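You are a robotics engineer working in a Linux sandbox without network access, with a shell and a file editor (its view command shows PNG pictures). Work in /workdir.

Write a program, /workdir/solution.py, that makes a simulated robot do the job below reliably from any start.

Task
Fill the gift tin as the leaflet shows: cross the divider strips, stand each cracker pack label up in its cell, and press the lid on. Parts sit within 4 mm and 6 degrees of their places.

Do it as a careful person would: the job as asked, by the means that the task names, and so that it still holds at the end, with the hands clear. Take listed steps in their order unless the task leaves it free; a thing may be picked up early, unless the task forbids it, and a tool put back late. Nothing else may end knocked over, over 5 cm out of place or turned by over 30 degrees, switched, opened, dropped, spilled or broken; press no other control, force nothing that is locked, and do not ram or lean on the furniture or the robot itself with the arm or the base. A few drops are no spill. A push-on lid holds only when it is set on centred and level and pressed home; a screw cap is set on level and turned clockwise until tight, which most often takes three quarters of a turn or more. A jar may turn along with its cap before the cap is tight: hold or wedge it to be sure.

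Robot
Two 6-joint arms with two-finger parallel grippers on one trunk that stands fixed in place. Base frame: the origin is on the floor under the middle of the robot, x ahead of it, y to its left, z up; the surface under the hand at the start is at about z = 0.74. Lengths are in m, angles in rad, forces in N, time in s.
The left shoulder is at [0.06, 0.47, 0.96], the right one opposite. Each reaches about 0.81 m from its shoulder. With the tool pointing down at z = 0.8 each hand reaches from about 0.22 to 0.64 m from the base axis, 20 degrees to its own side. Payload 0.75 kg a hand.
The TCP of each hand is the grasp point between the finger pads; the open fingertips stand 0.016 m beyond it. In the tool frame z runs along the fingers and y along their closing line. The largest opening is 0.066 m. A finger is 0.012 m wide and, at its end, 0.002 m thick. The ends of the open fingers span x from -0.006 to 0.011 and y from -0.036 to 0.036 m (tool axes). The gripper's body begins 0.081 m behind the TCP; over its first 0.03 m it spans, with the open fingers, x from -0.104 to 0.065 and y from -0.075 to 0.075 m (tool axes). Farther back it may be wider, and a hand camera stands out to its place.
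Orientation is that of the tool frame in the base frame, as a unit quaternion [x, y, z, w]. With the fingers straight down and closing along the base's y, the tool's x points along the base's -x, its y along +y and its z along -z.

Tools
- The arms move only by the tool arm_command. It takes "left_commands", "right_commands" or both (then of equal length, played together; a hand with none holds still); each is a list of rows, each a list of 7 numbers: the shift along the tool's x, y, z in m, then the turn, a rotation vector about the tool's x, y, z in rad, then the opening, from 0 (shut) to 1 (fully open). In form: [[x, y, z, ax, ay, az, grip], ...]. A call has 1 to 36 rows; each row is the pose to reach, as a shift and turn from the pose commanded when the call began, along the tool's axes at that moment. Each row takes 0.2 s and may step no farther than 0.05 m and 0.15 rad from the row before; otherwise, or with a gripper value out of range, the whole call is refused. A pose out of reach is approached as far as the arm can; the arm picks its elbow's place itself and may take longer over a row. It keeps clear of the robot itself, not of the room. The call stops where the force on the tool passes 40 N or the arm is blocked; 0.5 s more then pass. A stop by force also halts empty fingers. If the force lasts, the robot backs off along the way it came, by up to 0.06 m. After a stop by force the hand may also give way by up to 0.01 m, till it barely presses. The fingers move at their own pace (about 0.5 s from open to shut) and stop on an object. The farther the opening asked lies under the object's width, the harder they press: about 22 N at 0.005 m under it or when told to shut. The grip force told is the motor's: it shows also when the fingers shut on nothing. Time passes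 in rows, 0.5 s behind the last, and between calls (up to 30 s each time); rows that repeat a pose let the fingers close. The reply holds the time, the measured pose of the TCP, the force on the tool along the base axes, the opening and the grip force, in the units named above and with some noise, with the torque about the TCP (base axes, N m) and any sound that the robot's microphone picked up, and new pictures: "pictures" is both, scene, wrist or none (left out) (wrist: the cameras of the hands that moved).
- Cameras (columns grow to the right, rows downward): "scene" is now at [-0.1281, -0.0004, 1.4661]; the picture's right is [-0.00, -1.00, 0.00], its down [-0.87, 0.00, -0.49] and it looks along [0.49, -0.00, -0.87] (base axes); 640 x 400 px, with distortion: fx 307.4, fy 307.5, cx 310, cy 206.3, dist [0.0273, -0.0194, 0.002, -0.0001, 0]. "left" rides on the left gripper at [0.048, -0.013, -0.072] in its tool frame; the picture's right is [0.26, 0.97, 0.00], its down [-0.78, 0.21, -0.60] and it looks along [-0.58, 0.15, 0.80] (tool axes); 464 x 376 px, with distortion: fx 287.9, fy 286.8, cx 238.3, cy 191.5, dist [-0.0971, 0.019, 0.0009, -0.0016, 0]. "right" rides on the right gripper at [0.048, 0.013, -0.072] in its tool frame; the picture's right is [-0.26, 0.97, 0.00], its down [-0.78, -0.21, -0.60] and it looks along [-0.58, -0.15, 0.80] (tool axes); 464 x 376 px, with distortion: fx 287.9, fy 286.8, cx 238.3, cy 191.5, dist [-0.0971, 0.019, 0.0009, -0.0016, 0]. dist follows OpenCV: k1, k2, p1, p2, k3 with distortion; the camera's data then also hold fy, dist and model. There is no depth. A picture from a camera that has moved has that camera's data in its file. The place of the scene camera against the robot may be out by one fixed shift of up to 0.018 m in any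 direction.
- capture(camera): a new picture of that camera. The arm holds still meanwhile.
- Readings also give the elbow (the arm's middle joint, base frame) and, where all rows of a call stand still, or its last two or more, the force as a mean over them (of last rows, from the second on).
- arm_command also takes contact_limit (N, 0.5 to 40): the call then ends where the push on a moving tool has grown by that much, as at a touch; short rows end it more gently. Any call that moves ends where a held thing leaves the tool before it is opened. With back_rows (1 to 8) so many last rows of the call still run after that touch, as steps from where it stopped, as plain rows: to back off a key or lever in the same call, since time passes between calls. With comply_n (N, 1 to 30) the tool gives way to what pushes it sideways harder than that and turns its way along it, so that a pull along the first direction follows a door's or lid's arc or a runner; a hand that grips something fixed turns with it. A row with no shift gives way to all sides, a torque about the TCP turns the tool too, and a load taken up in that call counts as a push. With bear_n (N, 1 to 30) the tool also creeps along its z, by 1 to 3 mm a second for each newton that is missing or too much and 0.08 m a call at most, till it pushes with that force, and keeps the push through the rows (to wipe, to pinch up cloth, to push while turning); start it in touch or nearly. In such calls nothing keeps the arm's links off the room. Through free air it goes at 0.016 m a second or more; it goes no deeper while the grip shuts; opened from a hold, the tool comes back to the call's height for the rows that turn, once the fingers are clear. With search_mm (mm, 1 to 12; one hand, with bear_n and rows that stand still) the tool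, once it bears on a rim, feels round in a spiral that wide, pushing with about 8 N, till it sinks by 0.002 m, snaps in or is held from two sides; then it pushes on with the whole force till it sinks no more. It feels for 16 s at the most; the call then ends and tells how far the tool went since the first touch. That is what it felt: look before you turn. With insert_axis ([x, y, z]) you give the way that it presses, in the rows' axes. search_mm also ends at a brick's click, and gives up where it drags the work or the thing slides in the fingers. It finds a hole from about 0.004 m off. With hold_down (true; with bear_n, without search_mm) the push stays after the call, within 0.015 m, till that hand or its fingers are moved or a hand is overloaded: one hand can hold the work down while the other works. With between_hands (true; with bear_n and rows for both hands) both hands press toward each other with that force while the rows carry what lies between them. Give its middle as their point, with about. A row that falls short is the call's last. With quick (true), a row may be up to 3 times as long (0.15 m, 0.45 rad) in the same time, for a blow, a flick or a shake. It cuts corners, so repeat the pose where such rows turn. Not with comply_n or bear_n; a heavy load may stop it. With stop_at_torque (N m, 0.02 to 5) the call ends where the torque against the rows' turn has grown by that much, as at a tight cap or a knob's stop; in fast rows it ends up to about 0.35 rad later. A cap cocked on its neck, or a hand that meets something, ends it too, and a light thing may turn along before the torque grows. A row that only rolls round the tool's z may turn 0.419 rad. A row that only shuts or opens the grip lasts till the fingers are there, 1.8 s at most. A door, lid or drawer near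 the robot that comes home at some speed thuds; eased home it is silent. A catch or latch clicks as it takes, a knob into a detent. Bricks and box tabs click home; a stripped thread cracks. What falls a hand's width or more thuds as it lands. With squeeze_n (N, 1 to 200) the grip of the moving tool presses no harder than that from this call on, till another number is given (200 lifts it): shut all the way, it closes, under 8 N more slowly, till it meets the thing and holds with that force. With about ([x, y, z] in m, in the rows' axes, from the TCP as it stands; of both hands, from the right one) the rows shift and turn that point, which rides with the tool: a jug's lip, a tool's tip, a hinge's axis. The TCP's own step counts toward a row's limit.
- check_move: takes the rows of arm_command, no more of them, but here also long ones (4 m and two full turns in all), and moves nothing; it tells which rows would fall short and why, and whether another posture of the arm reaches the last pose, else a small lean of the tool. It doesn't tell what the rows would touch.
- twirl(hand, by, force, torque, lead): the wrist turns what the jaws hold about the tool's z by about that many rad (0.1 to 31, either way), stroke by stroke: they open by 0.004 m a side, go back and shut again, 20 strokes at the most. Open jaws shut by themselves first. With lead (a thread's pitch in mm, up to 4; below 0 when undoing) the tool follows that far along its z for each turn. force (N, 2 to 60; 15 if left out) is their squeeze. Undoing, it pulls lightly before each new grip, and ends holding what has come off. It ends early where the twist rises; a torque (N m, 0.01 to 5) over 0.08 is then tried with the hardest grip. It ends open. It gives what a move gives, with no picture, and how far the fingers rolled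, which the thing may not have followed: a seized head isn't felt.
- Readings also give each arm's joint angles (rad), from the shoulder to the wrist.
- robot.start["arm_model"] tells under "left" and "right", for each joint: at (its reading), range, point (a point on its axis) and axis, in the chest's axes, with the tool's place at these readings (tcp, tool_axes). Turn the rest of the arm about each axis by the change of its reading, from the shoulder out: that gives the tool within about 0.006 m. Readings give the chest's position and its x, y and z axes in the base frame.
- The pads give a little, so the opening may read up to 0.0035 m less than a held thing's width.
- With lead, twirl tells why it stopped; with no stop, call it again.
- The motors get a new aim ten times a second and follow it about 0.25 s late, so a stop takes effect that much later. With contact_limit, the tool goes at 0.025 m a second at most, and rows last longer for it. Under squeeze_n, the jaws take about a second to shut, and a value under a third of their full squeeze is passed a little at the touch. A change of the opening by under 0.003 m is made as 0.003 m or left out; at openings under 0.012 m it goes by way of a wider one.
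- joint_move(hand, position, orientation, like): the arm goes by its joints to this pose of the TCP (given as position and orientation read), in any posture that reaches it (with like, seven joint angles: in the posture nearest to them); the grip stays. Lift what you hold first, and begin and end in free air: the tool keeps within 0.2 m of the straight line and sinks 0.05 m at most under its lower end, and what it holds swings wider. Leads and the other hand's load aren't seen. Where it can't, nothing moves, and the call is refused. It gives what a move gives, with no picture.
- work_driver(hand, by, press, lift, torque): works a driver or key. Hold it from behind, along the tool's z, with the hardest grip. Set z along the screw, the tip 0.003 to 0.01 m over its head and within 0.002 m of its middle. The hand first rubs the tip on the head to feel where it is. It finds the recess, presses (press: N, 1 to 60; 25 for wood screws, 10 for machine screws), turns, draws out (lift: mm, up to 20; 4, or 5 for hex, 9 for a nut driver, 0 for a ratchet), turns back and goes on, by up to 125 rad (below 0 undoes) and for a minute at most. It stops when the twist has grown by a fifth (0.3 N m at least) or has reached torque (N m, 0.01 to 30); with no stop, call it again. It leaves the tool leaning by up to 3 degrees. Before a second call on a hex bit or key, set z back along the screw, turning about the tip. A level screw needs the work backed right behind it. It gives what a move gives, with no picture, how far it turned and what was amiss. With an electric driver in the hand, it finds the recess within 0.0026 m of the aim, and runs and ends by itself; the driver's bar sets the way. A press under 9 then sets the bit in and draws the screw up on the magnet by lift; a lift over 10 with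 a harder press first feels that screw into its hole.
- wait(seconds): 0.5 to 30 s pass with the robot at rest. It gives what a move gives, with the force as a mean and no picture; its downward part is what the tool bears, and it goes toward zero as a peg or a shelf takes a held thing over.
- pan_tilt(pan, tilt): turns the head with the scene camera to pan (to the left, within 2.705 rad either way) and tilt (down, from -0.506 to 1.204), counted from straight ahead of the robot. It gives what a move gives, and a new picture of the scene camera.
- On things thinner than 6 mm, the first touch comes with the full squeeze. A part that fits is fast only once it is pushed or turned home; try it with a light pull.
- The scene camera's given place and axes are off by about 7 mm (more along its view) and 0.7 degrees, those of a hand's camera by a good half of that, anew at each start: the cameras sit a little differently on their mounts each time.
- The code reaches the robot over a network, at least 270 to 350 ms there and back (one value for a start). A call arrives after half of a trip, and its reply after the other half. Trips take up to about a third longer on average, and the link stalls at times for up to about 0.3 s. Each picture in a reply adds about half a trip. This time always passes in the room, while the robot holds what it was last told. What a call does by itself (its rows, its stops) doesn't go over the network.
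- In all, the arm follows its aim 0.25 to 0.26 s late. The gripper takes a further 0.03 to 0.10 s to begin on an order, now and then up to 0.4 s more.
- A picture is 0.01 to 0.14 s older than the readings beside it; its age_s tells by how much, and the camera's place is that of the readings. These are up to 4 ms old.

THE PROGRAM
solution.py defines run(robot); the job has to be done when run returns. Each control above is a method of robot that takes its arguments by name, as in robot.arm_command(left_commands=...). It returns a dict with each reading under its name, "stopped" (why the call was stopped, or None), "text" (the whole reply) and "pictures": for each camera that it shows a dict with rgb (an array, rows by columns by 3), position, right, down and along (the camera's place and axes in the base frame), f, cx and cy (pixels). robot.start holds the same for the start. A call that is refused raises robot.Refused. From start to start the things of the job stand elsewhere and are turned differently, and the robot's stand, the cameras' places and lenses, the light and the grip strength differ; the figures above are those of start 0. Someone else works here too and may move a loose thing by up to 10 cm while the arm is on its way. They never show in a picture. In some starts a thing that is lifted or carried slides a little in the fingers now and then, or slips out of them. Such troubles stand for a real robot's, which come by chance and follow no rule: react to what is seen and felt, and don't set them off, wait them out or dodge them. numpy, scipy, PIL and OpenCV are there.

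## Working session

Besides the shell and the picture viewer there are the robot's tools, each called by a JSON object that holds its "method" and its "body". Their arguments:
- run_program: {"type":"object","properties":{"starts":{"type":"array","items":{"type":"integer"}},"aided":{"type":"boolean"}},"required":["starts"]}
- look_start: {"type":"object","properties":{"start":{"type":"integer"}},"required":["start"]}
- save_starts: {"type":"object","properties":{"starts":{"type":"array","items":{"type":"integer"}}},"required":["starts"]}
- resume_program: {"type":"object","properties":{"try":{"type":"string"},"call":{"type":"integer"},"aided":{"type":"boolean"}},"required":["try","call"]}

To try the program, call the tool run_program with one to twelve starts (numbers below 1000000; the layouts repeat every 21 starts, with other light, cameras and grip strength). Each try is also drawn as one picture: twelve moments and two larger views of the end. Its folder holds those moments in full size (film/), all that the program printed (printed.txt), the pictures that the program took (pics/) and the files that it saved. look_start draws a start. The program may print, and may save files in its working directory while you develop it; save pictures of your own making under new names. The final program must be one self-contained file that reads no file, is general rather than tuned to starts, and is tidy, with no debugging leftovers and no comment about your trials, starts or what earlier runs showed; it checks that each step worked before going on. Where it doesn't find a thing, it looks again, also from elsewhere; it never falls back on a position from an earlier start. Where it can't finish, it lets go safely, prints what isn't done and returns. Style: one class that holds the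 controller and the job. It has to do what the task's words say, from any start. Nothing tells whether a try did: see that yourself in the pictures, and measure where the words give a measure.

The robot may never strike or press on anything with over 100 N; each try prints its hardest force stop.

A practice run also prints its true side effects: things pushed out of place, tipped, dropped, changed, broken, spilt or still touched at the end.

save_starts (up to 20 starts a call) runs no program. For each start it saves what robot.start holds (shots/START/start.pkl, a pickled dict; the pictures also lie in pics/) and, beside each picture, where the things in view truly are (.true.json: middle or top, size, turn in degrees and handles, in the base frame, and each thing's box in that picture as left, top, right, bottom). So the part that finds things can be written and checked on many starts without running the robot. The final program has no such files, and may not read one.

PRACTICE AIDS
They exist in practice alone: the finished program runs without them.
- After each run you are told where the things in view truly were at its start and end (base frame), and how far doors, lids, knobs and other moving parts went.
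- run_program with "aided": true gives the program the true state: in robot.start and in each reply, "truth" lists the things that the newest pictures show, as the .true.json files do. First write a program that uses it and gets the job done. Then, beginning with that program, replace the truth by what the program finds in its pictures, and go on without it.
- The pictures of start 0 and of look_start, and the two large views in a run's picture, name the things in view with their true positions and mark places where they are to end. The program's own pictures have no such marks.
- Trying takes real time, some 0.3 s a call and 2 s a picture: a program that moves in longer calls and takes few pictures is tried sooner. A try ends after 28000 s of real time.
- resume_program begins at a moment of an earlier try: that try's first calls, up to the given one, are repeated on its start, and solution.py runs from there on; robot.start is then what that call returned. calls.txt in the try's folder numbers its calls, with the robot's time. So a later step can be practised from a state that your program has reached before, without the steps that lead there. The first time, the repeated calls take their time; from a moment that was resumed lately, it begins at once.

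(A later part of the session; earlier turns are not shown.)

```bash
cd /workdir; ls; ls runs | tail -14; grep -v " ok " tmp/s1.txt | head -30; wc -l tmp/s1.txt; ps aux | grep python | head
```

```text
bak
dev
mk.sh
pics
rs.sh
runs
shots
solution.py
src
start0
tmp
050_start310
050_start314
051_start420
051_start421
051_start422
051_start423
051_start424
051_start425
051_start426
051_start427
051_start428
051_start429
051_start430
051_start440
16 16 NOT 359s DRAGl0.0(295,100,0.3) S0.3 S0.7 [strip out of reach] [strip out of reach] [strip out of reach] [strip out of reach] [strip out of reach] [strip out of reach] FAIL strip out of reach
16 58 NOT 264s l0.0A l0.0A DRAGl0.0(295,118,0.1) S0.3 DRAGl0.0(295,133,0.1) S0.7 [strip out of reach] [strip out of reach] [strip out of reach] [strip out of reach] [strip out of reach] [strip out of reach] FAIL strip out of reach
16 79 NOT 128s l0.0A l0.0A DRAGl0.0(295,61,0.3) S0.4nh S0.3 S0.4 S0.0 l-0.6^2 l0.0^2 l0.0^2 l-0.7A l0.0^2 [a seaweed pack is out of reach] [a seaweed pack is out of reach] [a seaweed pack is out of reach] [a seaweed pack is out of reach] [a seaweed pack is out of reach] [a seaweed pack is out of reach] FAIL a seaweed pack is out of reach
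84 tmp/s1.txt
agent    13158  0.0  0.0   4320  2624 ?        S    03:34   0:00 grep python
```

```bash
cd /workdir; cat src/d_core.py
```

```text
# Where each unknown lies in the calibration filter's state.
SLOTS = {"left": slice(0, 15), "right": slice(15, 30), "scene": slice(30, 36),
         "tin": slice(36, 40), "rack": slice(40, 44), "lid": slice(44, 48), "pack": slice(48, 52)}

# What the hands keep clear of: the robot's own plate, and the side of the bench with the sealer and its spare bar.
CLEAR_HEIGHT, PLATE_EDGE, PLATE_TOP, SEALER_EDGE, BAR_EDGE = 0.82, 0.172, 0.833, 0.58, 0.33
BLOCK_HALF, RACK_HALF = 0.045, np.array([STRIP_HALF, 0.062])

# How things are held and carried.
PACK_GRIP_DEPTH, PACK_LIFT, PACK_RELEASE, PACK_SQUEEZE = 0.007, 0.078, 0.0535, 12
STRIP_GRIP_DEPTH, STRIP_LIFT, STRIP_ASKEW, LID_CARRY = 0.018, 0.072, 0.28, 0.895
SHUT = 0.0005
GRIP_WIDTHS = {"strip": (SHUT, 0.005), "wall": (SHUT, 0.006), "pack": (0.044, 0.056), "lid": (0.015, 0.028)}
MOST_SETBACKS = 6


def plate_gap(hand, q):
    """How far the hand stays from the robot's plate as the robot itself reckons it, by the joint readings q."""
    points = carry(links(hand, q)[0], hand_points(WIDEST))
    return norm(np.maximum(points[:, ::2] - [PLATE_EDGE, PLATE_TOP], 0), axis=1).min()


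class GiftTinJob:
    """Controls both arms and the cameras, and does the job with them."""

    def __init__(self, robot):
        self.robot = robot
        self.reading = robot.start
        self.aim = {hand: self.joints(hand) for hand in HANDS}
        self.adrift = {hand: np.inf for hand in HANDS}
        self.opening = {hand: WIDEST for hand in HANDS}
        lag = np.array([[0, 0, 2.2, 0], [0, -2.9, 3.5, 1.6], [0, -2.3, 3, 1], [0, -7, 2.5, 1],
                        [0, -4, 3, 1], [0, 0, 3, 0]]) / 1000
        doubt = np.array([[0.5, 0, 1, 0], [2, 0.4, 2, 0.3], [1, 0.4, 1.5, 0.2], [1, 2, 1, 1],
                          [1, 2, 1, 1], [1, 0, 1, 0]]) / 1000
        self.lag = {hand: lag.copy() for hand in HANDS}
        self.lag_spread = {hand: np.array([np.diag(row ** 2) for row in doubt]) for hand in HANDS}
        self.mount = {hand: camera_mount(hand) for hand in HANDS}
        self.mount_fits = {hand: [] for hand in HANDS}
        arm = [0.025, 0.012, 0.012, 0.04, 0.035, 0.035] + [0.004] * 6 + [0.003] * 3
        self.state = np.zeros(52)
        self.spread = np.diag(np.array(arm + arm + [0.012] * 6 + [0.001] * 16) ** 2)
        self.load = {hand: None for hand in HANDS}
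        self.scene = None
        self.block = None
        self.berth = None
        self.packs = []
        self.doubted = []
        self.racked = list(range(4))
        self.slots_up = {}
        self.seated = 0
        self.filled = {}
        self.covered = False
        self.snapped = False
        self.closed = False
        self.setbacks = 0
        self.random = np.random.default_rng(0)

    def call(self, control, **arguments):
        """Uses one of the robot's controls, keeps its readings and listens for the lid."""
        self.reading = {**self.reading, **getattr(self.robot, control)(**arguments)}
        self.snapped |= "snap" in self.reading["text"]

    # The arms.

    def joints(self, hand):
        """The joint angles as read, refined by the finer reading of the tool's position."""
        q = np.delete(self.reading[hand + "_joint angles"], 2)
        slopes = jacobian(hand, q)[:3]
        miss = self.reading[hand + "_position"] - links(hand, q)[0][:3, 3]
        return q + slopes.T @ np.linalg.solve(slopes @ slopes.T + 0.04 * np.eye(3), miss)

    def arm_base(self, hand, state):
        return shift(SHOULDER[hand]) @ twist(state[SLOTS[hand]][6:12]) @ shift(-SHOULDER[hand])

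    def tool(self, hand, q=None, state=None):
        """Where the tool truly is at joint readings q, as far as the calibration tells."""
        state = self.state if state is None else state
        q = self.joints(hand) if q is None else q
        return self.arm_base(hand, state) @ links(hand, q + state[SLOTS[hand]][:6])[0]

    def solve(self, hand, pose, near=None, margin=0.0):
        """The joint readings at which the tool truly is at `pose`, or None."""
        q = joints_for(hand, inv(self.arm_base(hand, self.state)) @ pose, near)
        q = None if q is None else q - self.state[SLOTS[hand]][:6]
        return q if within_limits(q, margin) else None

    def lag_terms(self, hand, q, heading):
        """What each joint's lag behind its command is taken to depend on."""
        torques = weight_torques(hand, q)
        return np.column_stack([np.ones(6), torques, heading, heading * np.abs(torques)])

    def lead(self, hand, q, heading):
        """The command that brings the soft joints to q against their weight and friction."""
        return q + (self.lag[hand] * self.lag_terms(hand, q, heading)).sum(1)

    def learn_lag(self, hand, aim, heading):
        """Updates the model of the joints' lag by where the last move came to rest."""
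        q = self.joints(hand)
        noises = np.array([1.2, 1.5, 3, 3, 3, 3]) / 1000
        for joint, terms in enumerate(self.lag_terms(hand, q, heading)):
            miss = aim[joint] - q[joint] - self.lag[hand][joint] @ terms
            if abs(heading[joint]) == 1 and abs(miss) < 0.015:
                spread = self.lag_spread[hand][joint] + np.diag([0.0003, 0, 0.0003, 0]) ** 2
                gain = spread @ terms / (terms @ spread @ terms + noises[joint] ** 2)
                self.lag[hand][joint] += gain * miss
                self.lag_spread[hand][joint] = spread - np.outer(gain, terms @ spread)

    def jump(self, hand, q):
        """Goes to q by the robot's own joint move, after which the commanded pose is known exactly."""
        aim = self.lead(hand, q, np.zeros(6))
        pose = links(hand, aim)[0]
        self.call("joint_move", hand=hand, position=pose[:3, 3].tolist(), like=np.insert(aim, 2, 0).tolist(),
                  orientation=Rotation.from_matrix(pose[:3, :3]).as_quat().tolist())
        self.aim[hand], self.adrift[hand] = aim, 0

    def send(self, hand, aims, **options):
        """Commands these joint angles one after the other; tells whether all of them were run."""
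        steps = [self.aim[hand]]
        for aim in aims:
            step = untwist(inv(links(hand, steps[-1])[0]) @ links(hand, aim)[0])
            count = int(max(norm(step[:3]) / 0.04, norm(step[3:]) / 0.12)) + 1
            steps += list(np.linspace(steps[-1], aim, count + 1)[1:])
        steps = steps[1:]
        while steps:
            origin, rows = inv(links(hand, self.aim[hand])[0]), []
            while steps and len(rows) < 36 and (not rows or norm(rows[-1][3:6]) < 1.9):
                self.aim[hand] = steps.pop(0)
                rows.append([*untwist(origin @ links(hand, self.aim[hand])[0]).tolist(), self.opening[hand] / WIDEST])
            self.call("arm_command", **{hand + "_commands": rows}, **options)
            self.adrift[hand] += 1
            if self.reading["stopped"] or "out of reach" in self.reading["text"]:
                self.aim[hand], self.adrift[hand] = self.joints(hand), np.inf
                return False
        return True

    def follow(self, hand, path, free=True, **options):
        """Takes the joints along `path`, leading each by its friction, and leaves them at rest."""
        path = np.vstack([self.joints(hand), path])
        headings = np.clip(np.gradient(path, axis=0) * len(path) / 0.002, -1, 1)
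        aims = [self.lead(hand, q, heading) for q, heading in zip(path, headings)]
        done = self.send(hand, aims + [aims[-1]] * 2 + [self.lead(hand, path[-1], np.zeros(6))], **options)
        if done and free and self.adrift[hand] < np.inf:
            self.learn_lag(hand, aims[-1], headings[-1])
        return done

    def route(self, hand, poses, near=None, margin=0.0):
        """The joint readings that take the tool through these poses, or None where the arm can't follow."""
        path = []
        for pose in poses:
            near = self.solve(hand, pose, near, margin)
            if near is None or (path and np.abs(near - path[-1]).max() > 0.8):
                return None
            path.append(near)

    def settle(self, hand, pose, tolerance, free):
        """Corrects the tool's pose until it lies within `tolerance` of `pose`."""
        for _ in range(5):
            miss = untwist(inv(pose) @ self.tool(hand))
            if norm(miss[:2]) < tolerance and abs(miss[2]) < 1.5 * tolerance and norm(miss[3:]) < 14 * tolerance:
                break
            self.glide(hand, pose, free=free)

    def glide(self, hand, pose, step=0.012, tolerance=None, free=True):
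        """Moves the tool in a straight line to `pose`, by `step` a row."""
        start = self.tool(hand)
        change = untwist(inv(start) @ pose)
        shares = eased(max(norm(change[:3]), 0.2 * norm(change[3:])) / step)
        path = self.route(hand, between(start, pose, shares), self.joints(hand))
        require(path is not None, f"the {hand} arm can't reach along its way")
        require(self.follow(hand, path, free), f"the {hand} arm was stopped")
        if tolerance:
            self.settle(hand, pose, tolerance, free)

    def sinks_to(self, hand, pose):
        """Lowers the tool to `pose`, in a second go if the joints stick; tells whether it got there."""
        for _ in range(2):
            self.glide(hand, pose, 0.005, free=False)
            if self.tool(hand)[2, 3] < pose[2, 3] + 0.004:
                return True
        return False

    def work_down(self, hand, pose):
        """Lowers the tool to `pose` in short steps, each correcting the last; tells whether nothing caught."""
        drift, miss = np.zeros(3), (self.tool(hand) - pose)[:3, 3]
        while miss[2] > 0.0025:
            goal = max(-0.0015, miss[2] - (0.006 if miss[2] > 0.02 else 0.009))
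            self.glide(hand, shift(goal * Z - drift) @ pose, 0.002, free=False)
            before, miss = miss, (self.tool(hand) - pose)[:3, 3]
            drift = np.clip(drift + 0.6 * miss * [1, 1, 0], -0.0015, 0.0015)
            if before[2] - miss[2] < 0.0012:
                break
        return miss[2] < 0.004

    def body(self, hand):
        """Points on the hand and on what it holds, in the tool frame."""
        load, points = self.load[hand], hand_points(WIDEST)
        return np.vstack([points, carry(load.pose, SHAPES[load.kind])]) if load else points

    def altitude(self, pose, body):
        """How far the body at `pose` stays above the height that clears all things on the table."""
        points = carry(pose, body)
        beside = (points[:, 0] < PLATE_EDGE + 0.01) | (points[:, 1] > SEALER_EDGE)
        return (points[:, 2] - CLEAR_HEIGHT - 0.03 * beside).min()

    def swing(self, hand, q):
        """Goes to q along a straight line of the joints, arched so that the hand and its load stay high."""
        require(q is not None, f"the {hand} arm can't reach its goal")
        lift = np.eye(6)[1]
        if self.joints(hand)[4] * q[4] < 0:
            self.swing(hand, self.joints(hand) - 0.3 * lift)
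            self.jump(hand, q - 0.35 * lift)
        start, body = self.joints(hand), self.body(hand)
        span = np.abs(q - start)
        if span.max() < 0.02:
            return
        shares = eased(max(span[3:].max() / 0.11, span[:3].max() / 0.06))
        least = min(0.01, *(self.altitude(self.tool(hand, end), body) for end in (start, q))) - 0.002
        for arch in np.arange(0, 0.7, 0.04):
            path = start + np.outer(shares, q - start) - arch * np.outer(np.sin(np.pi * shares), lift)
            if min(self.altitude(self.tool(hand, step), body) for step in path) >= least:
                break
        require(self.follow(hand, path), f"the {hand} arm was stopped")
        if self.adrift[hand] > 12:
            self.jump(hand, q)

    def squeeze(self, hand, opening, force=200):
        """Opens or shuts the fingers where they are; gives the opening that they reach."""
        self.opening[hand] = opening
        self.send(hand, [self.aim[hand]] * (3 if force == 200 else 7), squeeze_n=force)
        return self.reading[hand + "_opening"]

    def parking(self, hand):
        return joints_for(hand, frame(axes(-Z, Y), [0.3, -0.47 * SIDE[hand], 1.05]))

    def park(self, hand):
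        self.swing(hand, self.parking(hand))

    # The cameras and their calibration.

    def picture(self, camera):
        self.call("capture", camera=camera)
        return self.view(camera, self.reading)

    def view(self, camera, reading):
        """The camera's picture in this reading, with the parts of it that the robot itself hides."""
        view = view_of(reading["pictures"][camera])
        view.camera = camera
        if camera in HANDS:
            view.q, opening = self.joints(camera), reading[camera + "_opening"]
            if opening > WIDEST - 0.002 and len(self.mount_fits[camera]) < 5:
                self.calibrate_mount(view, opening)
            view.hidden = finger_wedges(self.mount[camera], opening)
        else:
            plate = list(product((0, PLATE_EDGE), (-0.6, 0.6), [PLATE_TOP]))
            view.hidden = [shadow(carry(inv(self.camera(view)), plate))]
        for hand in set(HANDS) - {camera}:
            to_camera = inv(self.camera(view)) @ self.tool(hand)
            parts = [carry(to_camera, part) for part in hand_parts(reading[hand + "_opening"])]
            view.hidden += [shadow(part) for part in parts if part[:, 2].min() > 0.03]
        return view

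    def behind_loads(self, view):
        """The view without what the hands' loads hide."""
        loads = [carry(inv(self.camera(view)) @ self.tool(hand) @ load.pose, SHAPES[load.kind])
                 for hand, load in self.load.items() if load]
        shadows = [shadow(points) for points in loads if points[:, 2].min() > 0.01]
        return Record(**{**vars(view), "hidden": view.hidden + shadows})

    def calibrate_mount(self, view, opening):
        """Finds how the camera sits on the gripper from the outline of the fingers."""
        built = camera_mount(view.camera)
        spread = adjoint(built) @ scatter(0.004, 0.005) @ adjoint(built).T
        fit = fit_model(view, inv(built), lambda eye: finger_edges(opening), spread)
        if fit and fit.share > 0.7:
            fits = self.mount_fits[view.camera]
            fits.append((fit.merit, untwist(inv(fit.pose @ built))))
            self.mount[view.camera] = built @ twist(max(fits, key=lambda entry: entry[0])[1])

    def camera(self, view, state=None):
        """Where the camera truly was for this view, as far as the calibration tells."""
        state = self.state if state is None else state
        errors = state[SLOTS[view.camera]]
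        if view.camera == "scene":
            return view.stated @ twist(errors)
        return self.tool(view.camera, view.q, state) @ frame(turn(errors[12:])) @ self.mount[view.camera]

    def place(self, thing, state=None):
        values = (self.state if state is None else state)[SLOTS[thing]]
        return upright(values[:3], values[3])

    def loosen(self, thing, position, yaw, pose=None):
        """Tells the filter that the thing may have moved by so much, or that it now lies about at `pose`."""
        slot = SLOTS[thing]
        if pose is not None:
            self.state[slot] = [*pose[:3, 3], yaw_of(pose)]
            self.spread[slot, :] = self.spread[:, slot] = 0
        self.spread[slot, slot] += np.diag([position, position, 0 if pose is None else 0.0004, yaw]) ** 2

    def expected(self, view, thing, state):
        """The thing's pose as the camera should see it, and how that depends on the filter's state."""
        pose = inv(self.camera(view, state)) @ self.place(thing, state)
        slopes = np.zeros((6, len(state)))
        for index in np.r_[SLOTS[view.camera], SLOTS[thing]]:
            other = state + 1e-5 * np.eye(len(state))[index]
            slopes[:, index] = untwist(inv(self.camera(view, other) @ pose) @ self.place(thing, other)) / 1e-5
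        return pose, slopes

    def see(self, view, thing, model, share=0.6, rough=None):
        """Fits the thing's edges in the picture and corrects its place and the calibration by that.

        With `rough`, the thing is sought anew about that pose, as this view has it.
        """
        guess, slopes = self.expected(view, thing, self.state)
        if rough is not None:
            guess = inv(self.camera(view)) @ rough
        lever = adjoint(inv(guess))
        play = lever @ scatter(0.0004, 0.002) @ lever.T
        drift = scatter([0.003, 0.003, 0.0005], [0.002, 0.002, 0.02])
        spread = 1.5 * slopes @ self.spread @ slopes.T + 2 * play + drift
        fit = fit_model(view, guess, model, spread if rough is None else ROUGHLY)
        if fit is None or fit.share < share or fit.hits.sum() < 20:
            return None
        if rough is not None:
            self.loosen(thing, 0.1, 0.1, rough)
            guess, slopes = self.expected(view, thing, self.state)
        noise = inv(fit.information / 6 + 10 * np.eye(6)) + play
        miss = untwist(inv(guess) @ fit.pose)
        if miss @ np.linalg.solve(slopes @ self.spread @ slopes.T + noise, miss) > 20:
            self.loosen(thing, 0.01, 0.05)
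        state = self.state
        for _ in range(3):
            guess, slopes = self.expected(view, thing, state)
            gain = self.spread @ slopes.T @ inv(slopes @ self.spread @ slopes.T + noise)
            state = self.state + gain @ (untwist(inv(guess) @ fit.pose) + slopes @ (state - self.state))
        self.state, self.spread = state, self.spread - gain @ slopes @ self.spread
        self.spread = (self.spread + self.spread.T) / 2
        return fit

    def see_load(self, view, hand, model, spread, share=0.6):
        """Fits the hand's load in the picture and corrects how it lies in the hand."""
        to_camera = inv(self.camera(view)) @ self.tool(hand)
        fit = fit_model(view, to_camera @ self.load[hand].pose, model, spread)
        if fit is None or fit.share < share or fit.hits.sum() < 20:
            return None
        self.load[hand].pose = inv(to_camera) @ fit.pose
        return fit

    def viewpoint(self, hand, target, toward, distance, roll=None, avoid=()):
        """Joint angles at which the hand's camera looks at `target` from about the direction `toward`."""
        now, choices = self.joints(hand), []
        offset = inv(self.mount[hand] @ frame(turn(X, 0.1)))
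        for azimuth in np.arange(0, 2 * np.pi, np.pi / 8):
            for slant in (0.05, 0.3, 0.5, 0.7, 0.9, 1.05):
                side = turn(Z, azimuth) @ turn(Y, slant) @ Z
                for reach in distance * np.array([1, 1.25, 1.6]):
                    cost = 3 * norm(side - unit(toward)) + 2 * (reach / distance - 1) + 2 * self.whim()
                    choices += [(cost, side, reach)]
        best = (np.inf, None)
        for cost, side, reach in sorted(choices, key=lambda choice: choice[0]):
            if cost > best[0]:
                break
            for spin in np.arange(0, 2 * np.pi, np.pi / 8):
                pose = frame(axes(-side, turn(Z, spin) @ Y), target + side * reach) @ offset
                q = self.solve(hand, pose, margin=0.06)
                if q is None or q[4] < 0.25 or abs(q[3]) > 1.3 or pose[2, 2] > -0.35:
                    continue
                body = carry(pose, hand_points(WIDEST))
                if self.altitude(pose, hand_points(WIDEST)) < 0.035 or (
                        len(avoid) and norm(body[:, None] - avoid, axis=2).min() < 0.06):
                    continue
                total = cost + 0.3 * abs(q[3]) + 0.25 * abs(q[5] - (now[5] if roll is None else roll))
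                best = min(best, (total, q), key=lambda entry: entry[0])
        return best[1]
```

```bash
cd /workdir; cat src/e_plan.py
```

```text
    # Planning.

    def whim(self):
        """A chance share of a plan's cost, by which a step that keeps failing is tried in other ways."""
        return self.random.uniform(0, 0.25 * max(0, self.setbacks - 1))

    def pack_tops(self, tin, but=None):
        """The tops of all known packs, loose or in the tin."""
        loose = [pack.top for pack in self.packs if pack is not but]
        return loose + [self.cell_top(cell, tin) for cell in self.filled]

    def cell_top(self, cell, tin):
        return carry(tin, [cell[0] * CELL, cell[1] * CELL, TIN_FLOOR + PACK_HEIGHT])

    def headroom(self, poses, opening, margin, tin=None, tops=(), rack=True, lid=True):
        """How far the hand at these poses stays above all within `margin` of it; opening 0 leaves the fingers out."""
        hand = hand_points(opening) if opening else np.vstack(hand_parts(0)[1:])
        points = np.vstack([carry(pose, hand) for pose in poses])
        margin = np.tile(margin + 0.012 * (hand[:, 2] < -0.06), len(poses))

        def gap(pose, half):
            return (np.abs(carry(inv(pose), points)[:, :2]) - half).max(1)

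        zones = [(points[:, 0] - PLATE_EDGE, PLATE_TOP - TABLE), (SEALER_EDGE - points[:, 1], 0.1),
                 (BAR_EDGE - points[:, 1], 0.026), (gap(self.block, BLOCK_HALF), 0.06)]
        zones += [(norm(points[:, :2] - top[:2], axis=1) - PACK_RADIUS, top[2] - TABLE) for top in tops]
        if rack:
            zones.append((gap(self.place("rack"), RACK_HALF), RACK_TOP if self.racked else 0.02))
        if lid:
            zones.append((gap(self.place("lid"), LID_HALF), TIN_HEIGHT))
        if tin is not None:
            zones += [(np.maximum(gap(tin, TIN_OUTER), -gap(tin, TIN_INNER)), TIN_HEIGHT),
                      (gap(tin, TIN_OUTER), TIN_FLOOR + STRIP_HEIGHT * (self.seated == 4))]
        return (points[:, 2] - TABLE - np.max([(gaps < margin) * height for gaps, height in zones], 0)).min()

    def strip_pose(self, strip):
        return self.place("rack") @ shift([0, (1.5 - strip) * RACK_PITCH, RACK_TOP])

    def plan_seat(self, held, seat, tin):
        """Which way round the right hand best sets a strip, held at `held`, into its seat."""
        plans = []
        for half_turn, askew in product(QUARTERS[::2], (STRIP_ASKEW, -STRIP_ASKEW)):
            pose, turned = (tin @ SEATS[seat] @ half_turn @ frame(turn(Z, angle)) @ inv(held) for angle in (0, askew))
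            path = self.route("right", [raised(pose, STRIP_LIFT), raised(turned, STRIP_LIFT), pose], margin=0.02)
            if path is not None and path[:, 4].min() > 0 and self.headroom([pose], 0.014, 0.003, tin) > 0.004:
                cost = strain(path) + 0.02 * np.abs(path[:, 5]).max()
                plans.append(Record(cost=cost, seat=SEATS[seat] @ half_turn, askew=askew))
        return min(plans, key=cost_of, default=None)

    def plan_strip(self, strip, seat, tin):
        """How the right hand holds a strip so that it reaches both the rack and the seat."""
        best, tops = None, self.pack_tops(tin)
        for cost, hold in strip_holds():
            if best and cost > best.cost:
                break
            if seat >= 2 and slot_room(inv(hold)) < 0.005:
                continue
            pose = self.strip_pose(strip) @ hold
            path = self.route("right", [hover(pose), pose, raised(pose, 0.08)])
            if path is None or path[:, 4].min() <= 0:
                continue
            opening = next((opening for opening, margin in ((0.024, 0.004), (0.013, 0.0015))
                            if self.headroom([pose], opening, margin, tin, tops, rack=False) > 0.004), None)
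            if ending := opening and self.plan_seat(inv(hold), seat, tin):
                cost += strain(path) + ending.cost + 0.02 * abs(path[0, 5]) + 0.1 * (opening < 0.02)
                if not best or cost < best.cost:
                    best = Record(cost=cost, hold=hold, opening=opening)
        return best

    def plan_strips(self, tin, count):
        """The strips for the next `count` seats with their plans, chosen so that the hardest of them is easiest."""
        @cache
        def plan(strip, seat):
            return self.plan_strip(strip, seat, tin) if self.slots_up[strip] == (seat < 2) else None

        hand = self.holder("strip")
        held = [self.plan_seat(self.load[hand].pose, self.seated, tin)] if hand else []
        seats = range(self.seated + len(held), min(4, self.seated + count))
        best = Record(cost=np.inf, strips=None, plans=None)
        for strips in permutations(self.racked, len(seats)) if all(held) else ():
            if all(map(plan, strips[::-1], seats[::-1])):
                plans = held + list(map(plan, strips, seats))
                best = min(best, Record(cost=max(plan.cost for plan in plans), strips=strips, plans=plans), key=cost_of)
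        return best

    def pack_grips(self, top, hands, tin, tops, steepest=1.0):
        """The ways to take a pack whose top is at `top`, easiest first; the last ones stretch the arm to its limit."""
        leans = sorted(np.arange(-9, 10) * 0.11, key=lambda lean: abs(lean) + 0.3 * max(0, lean - 0.3))
        stretched = [*product((-0.88, 0.88, -0.99, 0.99), [0.004]), (-0.99, 0.01), (0.99, 0.01)]
        for lean, short in [(lean, 0) for lean in leans] + stretched:
            grips, hold = [], pack_hold(lean, short)
            for hand, angle in product(hands if abs(lean) <= steepest else (), np.arange(0.5, 24) * np.pi / 12):
                heading = angle + bearing(top - SHOULDER[hand])
                pose = upright(top, heading) @ hold
                if norm(pose[:3, 3] - HAND * pose[:3, 2] - SHOULDER[hand]) > UPPER_ARM + FOREARM:
                    continue
                path = self.route(hand, [hover(pose), pose, raised(pose, PACK_LIFT)], margin=0 if short else 0.05)
                if path is None or path[:, 4].min() < (0.1 if short else 0.2):
                    continue
                margin = next((m for m in (0.014, 0.006) if self.headroom([pose], WIDEST, m, tin, tops) > 0.005), None)
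                if margin:
                    cost = abs(lean) + strain(path) + 0.03 * abs(path[0, 5]) + 0.2 * (margin < 0.01) + self.whim()
                    grips.append(Record(cost=cost, hand=hand, heading=heading, hold=hold, lean=lean, lying=False))
            for hand in hands:
                yield from sorted((grip for grip in grips if grip.hand == hand), key=cost_of)[:1]

    def plan_drop(self, hand, held, top, tin, tops, lying=False):
        """How the hand sets down a pack, held at `held`, with its top at `top`, and from how high it lets go.

        A lying pack gets its label toward the shoulder, from where it is easy to stand up.
        """
        plans, headings = [], yaw_of(tin) + np.arange(16) * np.pi / 8
        for heading in bearing(SHOULDER[hand] - top) + np.arange(-2, 3) * 0.4 if lying else headings:
            pose = upright(top, heading) @ inv(held)
            path = self.route(hand, [raised(pose, PACK_LIFT), pose], margin=0.04)
            if path is not None and path[:, 4].min() > 0.2:
                height = max(0.0015, 0.001 - self.headroom([pose], PACK_RELEASE, 0.002, tin, tops))
                outward = norm(carry(inv(tin) @ pose, self.mount[hand][:3, 3])[:2]) - norm(carry(inv(tin), top)[:2])
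                cost = 70 * height + strain(path) + 0.03 * abs(path[0, 5]) + 2 * outward + 0.1
                if height < 0.018:
                    plans.append(Record(cost=cost + self.whim(), heading=heading, height=height))
        return min(plans, key=cost_of, default=None)

    def plan_pack(self, top, cells, hands, tin, tops):
        """The best grip with which a pack goes straight from `top` into one of these cells."""
        best = None
        for grip in self.pack_grips(top, hands, tin, tops, steepest=0.6):
            if best and abs(grip.lean) > best.cost:
                break
            for cell in cells if grip.lean < 0.4 else ():
                drop = self.plan_drop(grip.hand, inv(grip.hold), self.cell_top(cell, tin), tin, tops)
                if drop and (not best or grip.cost + drop.cost < best.cost):
                    best = Record(cost=grip.cost + drop.cost, grip=grip, cell=cell)
        return best

    def bare_table(self, spot):
        """Whether the last picture from the head shows nothing but the table around this spot."""
        grid = level_grid(spot, 0.04, 0.008, TABLE)
        colours = sample(tints(self.scene), project(self.scene, carry(inv(self.camera(self.scene)), grid)))
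        return shade_shares(colours)[..., 0].mean() > 0.93

    def stray_grips(self, stray, tin, tops):
        """The ways to take a pack that lies anyhow; first come those with which it can be stood up in one go."""
        choices = []
        for (cost, hold, lying), spin in product(stray_holds(), np.arange(24) * np.pi / 12):
            pose = stray.pose @ upright((0, 0, 0), spin) @ hold
            if pose[2, 2] < -0.5:
                cost += 2 * (1 + pose[2, 2]) + 2 * abs(pose[2, 1]) + self.whim()
                choices.append((cost, pose, LYING @ hold if lying else hold, lying))
        for _, pose, hold, lying in sorted(choices, key=lambda choice: choice[0]):
            poses = [hover(pose), pose @ shift(-0.04 * Z), pose]
            opening = next((opening for opening, margin in ((WIDEST, 0.004), (0.06, 0.002), (0.055, 0.001))
                            if self.headroom(poses[1:], opening, margin, tin, tops) > 0.002), None)
            for hand in self.free_hands() if opening else ():
                path = self.route(hand, poses + [raised(pose, PACK_LIFT)], margin=0.03)
                if path is not None and path[:, 4].min() > 0.15:
                    yield Record(hand=hand, pose=pose, hold=hold, opening=opening, lying=lying)

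    def plan_aside(self, grips, flavour, way, tops):
        """One of the grips and a free spot, off the tin's `way`, from which the pack is easy to put in later."""
        spots = level_grid((0.4, 0), (0.15, 0.48), 0.03, TABLE + PACK_HEIGHT).reshape(-1, 3)
        boxes = [(pose, TIN_OUTER) for pose in way] + [(self.place("rack"), RACK_HALF), (self.place("lid"), LID_HALF)]
        room = np.min([(np.abs(carry(inv(pose), spots)[:, :2]) - half).max(1) for pose, half in boxes]
                      + [norm(spots[:, :2] - top[:2], axis=1) - PACK_RADIUS for top in self.pack_tops(way[0])], 0)
        order = np.argsort(norm(spots[:, :2] - [0.3, 0.3], axis=1) - 2 * np.minimum(room, 0.075))
        spots = [spot for spot in spots[order][room[order] > 0.05] if self.bare_table(spot)]
        cells = self.open_cells(flavour)
        for grip in grips:
            for spot in spots:
                drop = self.plan_drop(grip.hand, inv(grip.hold), spot, way[0], tops, grip.lying)
                if drop and drop.height < 0.003 and self.plan_pack(spot, cells, HANDS, way[-1], tops):
                    return Record(grip=grip, place=upright(spot, drop.heading))
        return None

    def in_the_way(self, poses, opening, but=None):
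        """The loose packs that the hand would touch at these poses."""
        points = np.vstack([carry(pose, hand_points(opening)) for pose in poses])
        low = points[points[:, 2] < TABLE + PACK_HEIGHT + 0.005, :2]
        return [pack for pack in self.packs
                if pack is not but and np.any(norm(low - pack.top[:2], axis=1) < PACK_RADIUS + 0.018)]

    def plan_cover(self, held, near, tin):
        """From which side the right hand, coming from the joints `near`, hooks a lid held at `held` over the tin."""
        plans, start = [], self.tool("right", near)
        for quarter, slope in product(range(4), (0.12, 0.18)):
            end = tin @ lid_hooked(quarter, slope) @ inv(held)
            away = shift(0.025 * (tin @ QUARTERS[quarter])[:3, 0]) @ end
            across = between(start, raised(end, LID_CARRY - end[2, 3]), np.linspace(0, 1, 12))
            path = self.route("right", across + [end, away, raised(away, 0.08)], near, 0.03)
            if path is None or np.abs(path[:, 4]).min() <= 0.2:
                continue
            if self.headroom([end, away], 0, 0.002, tin, lid=False) > 0.004:
                cost = strain(path) + 0.1 * np.abs(path[0] - path[-1]).sum() + 4 * (slope - 0.12)
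                cost += 40 * max(0, 0.03 - min(plate_gap("right", q) for q in path[-3:]))
                plans.append(Record(cost=cost, quarter=quarter, slope=slope))
        return min(plans, key=cost_of, default=None)

    def plan_lid(self, tin):
        """By which edge, and with which bend of the wrist, the right hand takes the lid to the tin."""
        plans, slants = [], (0, 0.3, -0.3, 0.6, -0.6)
        for quarter, slant, flip, pitch, roll in product(QUARTERS, slants, (1, -1), (0.3, 0.45), (0, np.pi)):
            hold = quarter @ lid_hold(slant, flip, pitch)
            pose = self.place("lid") @ hold
            away = shift(-0.03 * pose[:3, 2]) @ pose
            poses = [raised(away, 0.08), away, pose, raised(pose, LID_CARRY - pose[2, 3])]
            path = self.route("right", poses, roll * np.eye(6)[3], 0.03)
            if path is None or np.abs(path[:, 4]).min() < 0.2 or self.headroom([pose, away], 0, 0.002, tin) < 0.002:
                continue
            held = inv(lid_hold(slant, flip, 0))
            ending = self.plan_cover(held, path[-1], tin)
            if ending:
                cost = strain(path) + ending.cost + 0.4 * abs(slant) + 0.1 * (path[0, 4] < 0) + 2 * (pitch - 0.3)
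                plans.append(Record(cost=cost + self.whim(), hold=hold, held=held, near=path[0]))
        return min(plans, key=cost_of, default=None)

    def awkwardness(self, tin, stages, limit):
        """How hard these stages of the job would be with the tin standing there; infinite beyond `limit`."""
        worst = self.plan_strips(tin, 4 if "strips" in stages else 1).cost if "strip" in stages else 0
        if worst > limit:
            return np.inf
        holds = [inv(pack_hold(lean)) for lean in (0.11, 0.22)]
        for cell in (cell for flavour in CELLS for cell in self.open_cells(flavour) if "packs" in stages):
            if not any(self.plan_drop("left", held, self.cell_top(cell, tin), tin, []) for held in holds):
                return np.inf
        return worst if "lid" not in stages or self.plan_lid(tin) else np.inf

    def tin_room(self, tin):
        """The gap between the tin at this pose and the rack, the lid or the robot's plate."""
        rim = carry(tin, TIN_OUTLINE)
        gaps = [(np.abs(carry(inv(self.place(thing)), rim)[:, :2]) - half).max(1).min()
                for thing, half in (("rack", RACK_HALF), ("lid", LID_HALF))]
        return min(*gaps, rim[:, 0].min() - PLATE_EDGE)

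    def plan_drag(self, way, hands):
        """By which wall a hand draws the tin along `way`, and which packs have to go first."""
        def gap(pack):
            return min(norm(np.maximum(np.abs(carry(inv(tin), pack.top)[:2]) - TIN_OUTER, 0)) for tin in way[1:])

        plans, on_the_way = [], [pack for pack in self.packs if gap(pack) < PACK_RADIUS + 0.014]
        offsets, depth = ((CELL / 2, -CELL / 2), 0.002) if self.filled else ((0, 0.045, -0.045, 0.065, -0.065), 0.011)
        for offset, lean, heading in product(offsets, np.arange(-5, 6) * 0.17, (1, -1)):
            grip = pinch(upright([TIN_OUTER - 0.001, offset, TIN_HEIGHT - depth], heading * np.pi / 2), lean)
            fingers = carry(grip, hand_parts(0.024)[0])
            if np.abs(fingers[fingers[:, 2] < TIN_HEIGHT + 0.003, 1]).max() > TIN_INNER - 0.005:
                continue
            for hand, quarter in product(hands, QUARTERS):
                poses = [tin @ quarter @ grip for tin in way]
                path = self.route(hand, [hover(poses[0])] + poses + [hover(poses[-1])], margin=0.05)
                if path is None or path[:, 4].min() < 0.2 or min(
                        self.headroom(poses, 0.024, 0.006), self.headroom(poses[:1], 0, 0.004, way[0])) < 0.005:
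                    continue
                swept = self.in_the_way(poses, 0.024)
                swept += [pack for pack in on_the_way if not any(pack is other for other in swept)]
                cost = abs(lean) + 3 * abs(offset) + strain(path) + len(swept) + self.whim()
                plans.append(Record(cost=cost, hand=hand, hold=quarter @ grip, blocking=swept))
        return min(plans, key=cost_of, default=None)

    def plan_way(self, stages):
        """Poses along which the tin comes to a spot that suits these stages of the job."""
        def remoteness(spot):
            return norm(np.subtract(spot, (0.3, 0.01, 0)) * [3, 3, 0.5])

        tin, best = self.place("tin"), Record(cost=1.8, way=None)
        least = min(0.012, self.tin_room(tin) - 0.002)
        spots = []
        for x, yaw in product(np.arange(0.28, 0.36, 0.015), np.arange(-2, 4) * 0.14):
            free = [y for y in np.arange(-0.05, 0.14, 0.003) if self.tin_room(upright([x, y, TABLE], yaw)) >= 0.013]
            spots += [(x, y, yaw) for y in free[::5]]
        for spot in sorted(spots, key=remoteness)[:130]:
            goal = upright([*spot[:2], TABLE], spot[2])
            cost = remoteness(spot) + 15 * max(0, 0.025 - self.tin_room(goal))
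            if cost > best.cost - 0.15:
                continue
            shares = np.linspace(0, 1, 13)
            line = list(zip(between(tin, goal, shares), np.sin(np.pi * shares)))
            ways = ([shift(bulge * arch * Y) @ pose for pose, arch in line] for bulge in (0, 0.03, 0.06, -0.03))
            way = next((way for way in ways if min(map(self.tin_room, way)) >= least), None)
            cost += self.awkwardness(goal, stages, best.cost - cost) if way else np.inf
            if cost < best.cost:
                best = Record(cost=cost, way=way)
        return best.way

    def open_cells(self, flavour):
        return [cell for cell in CELLS[flavour] if cell not in self.filled]
```

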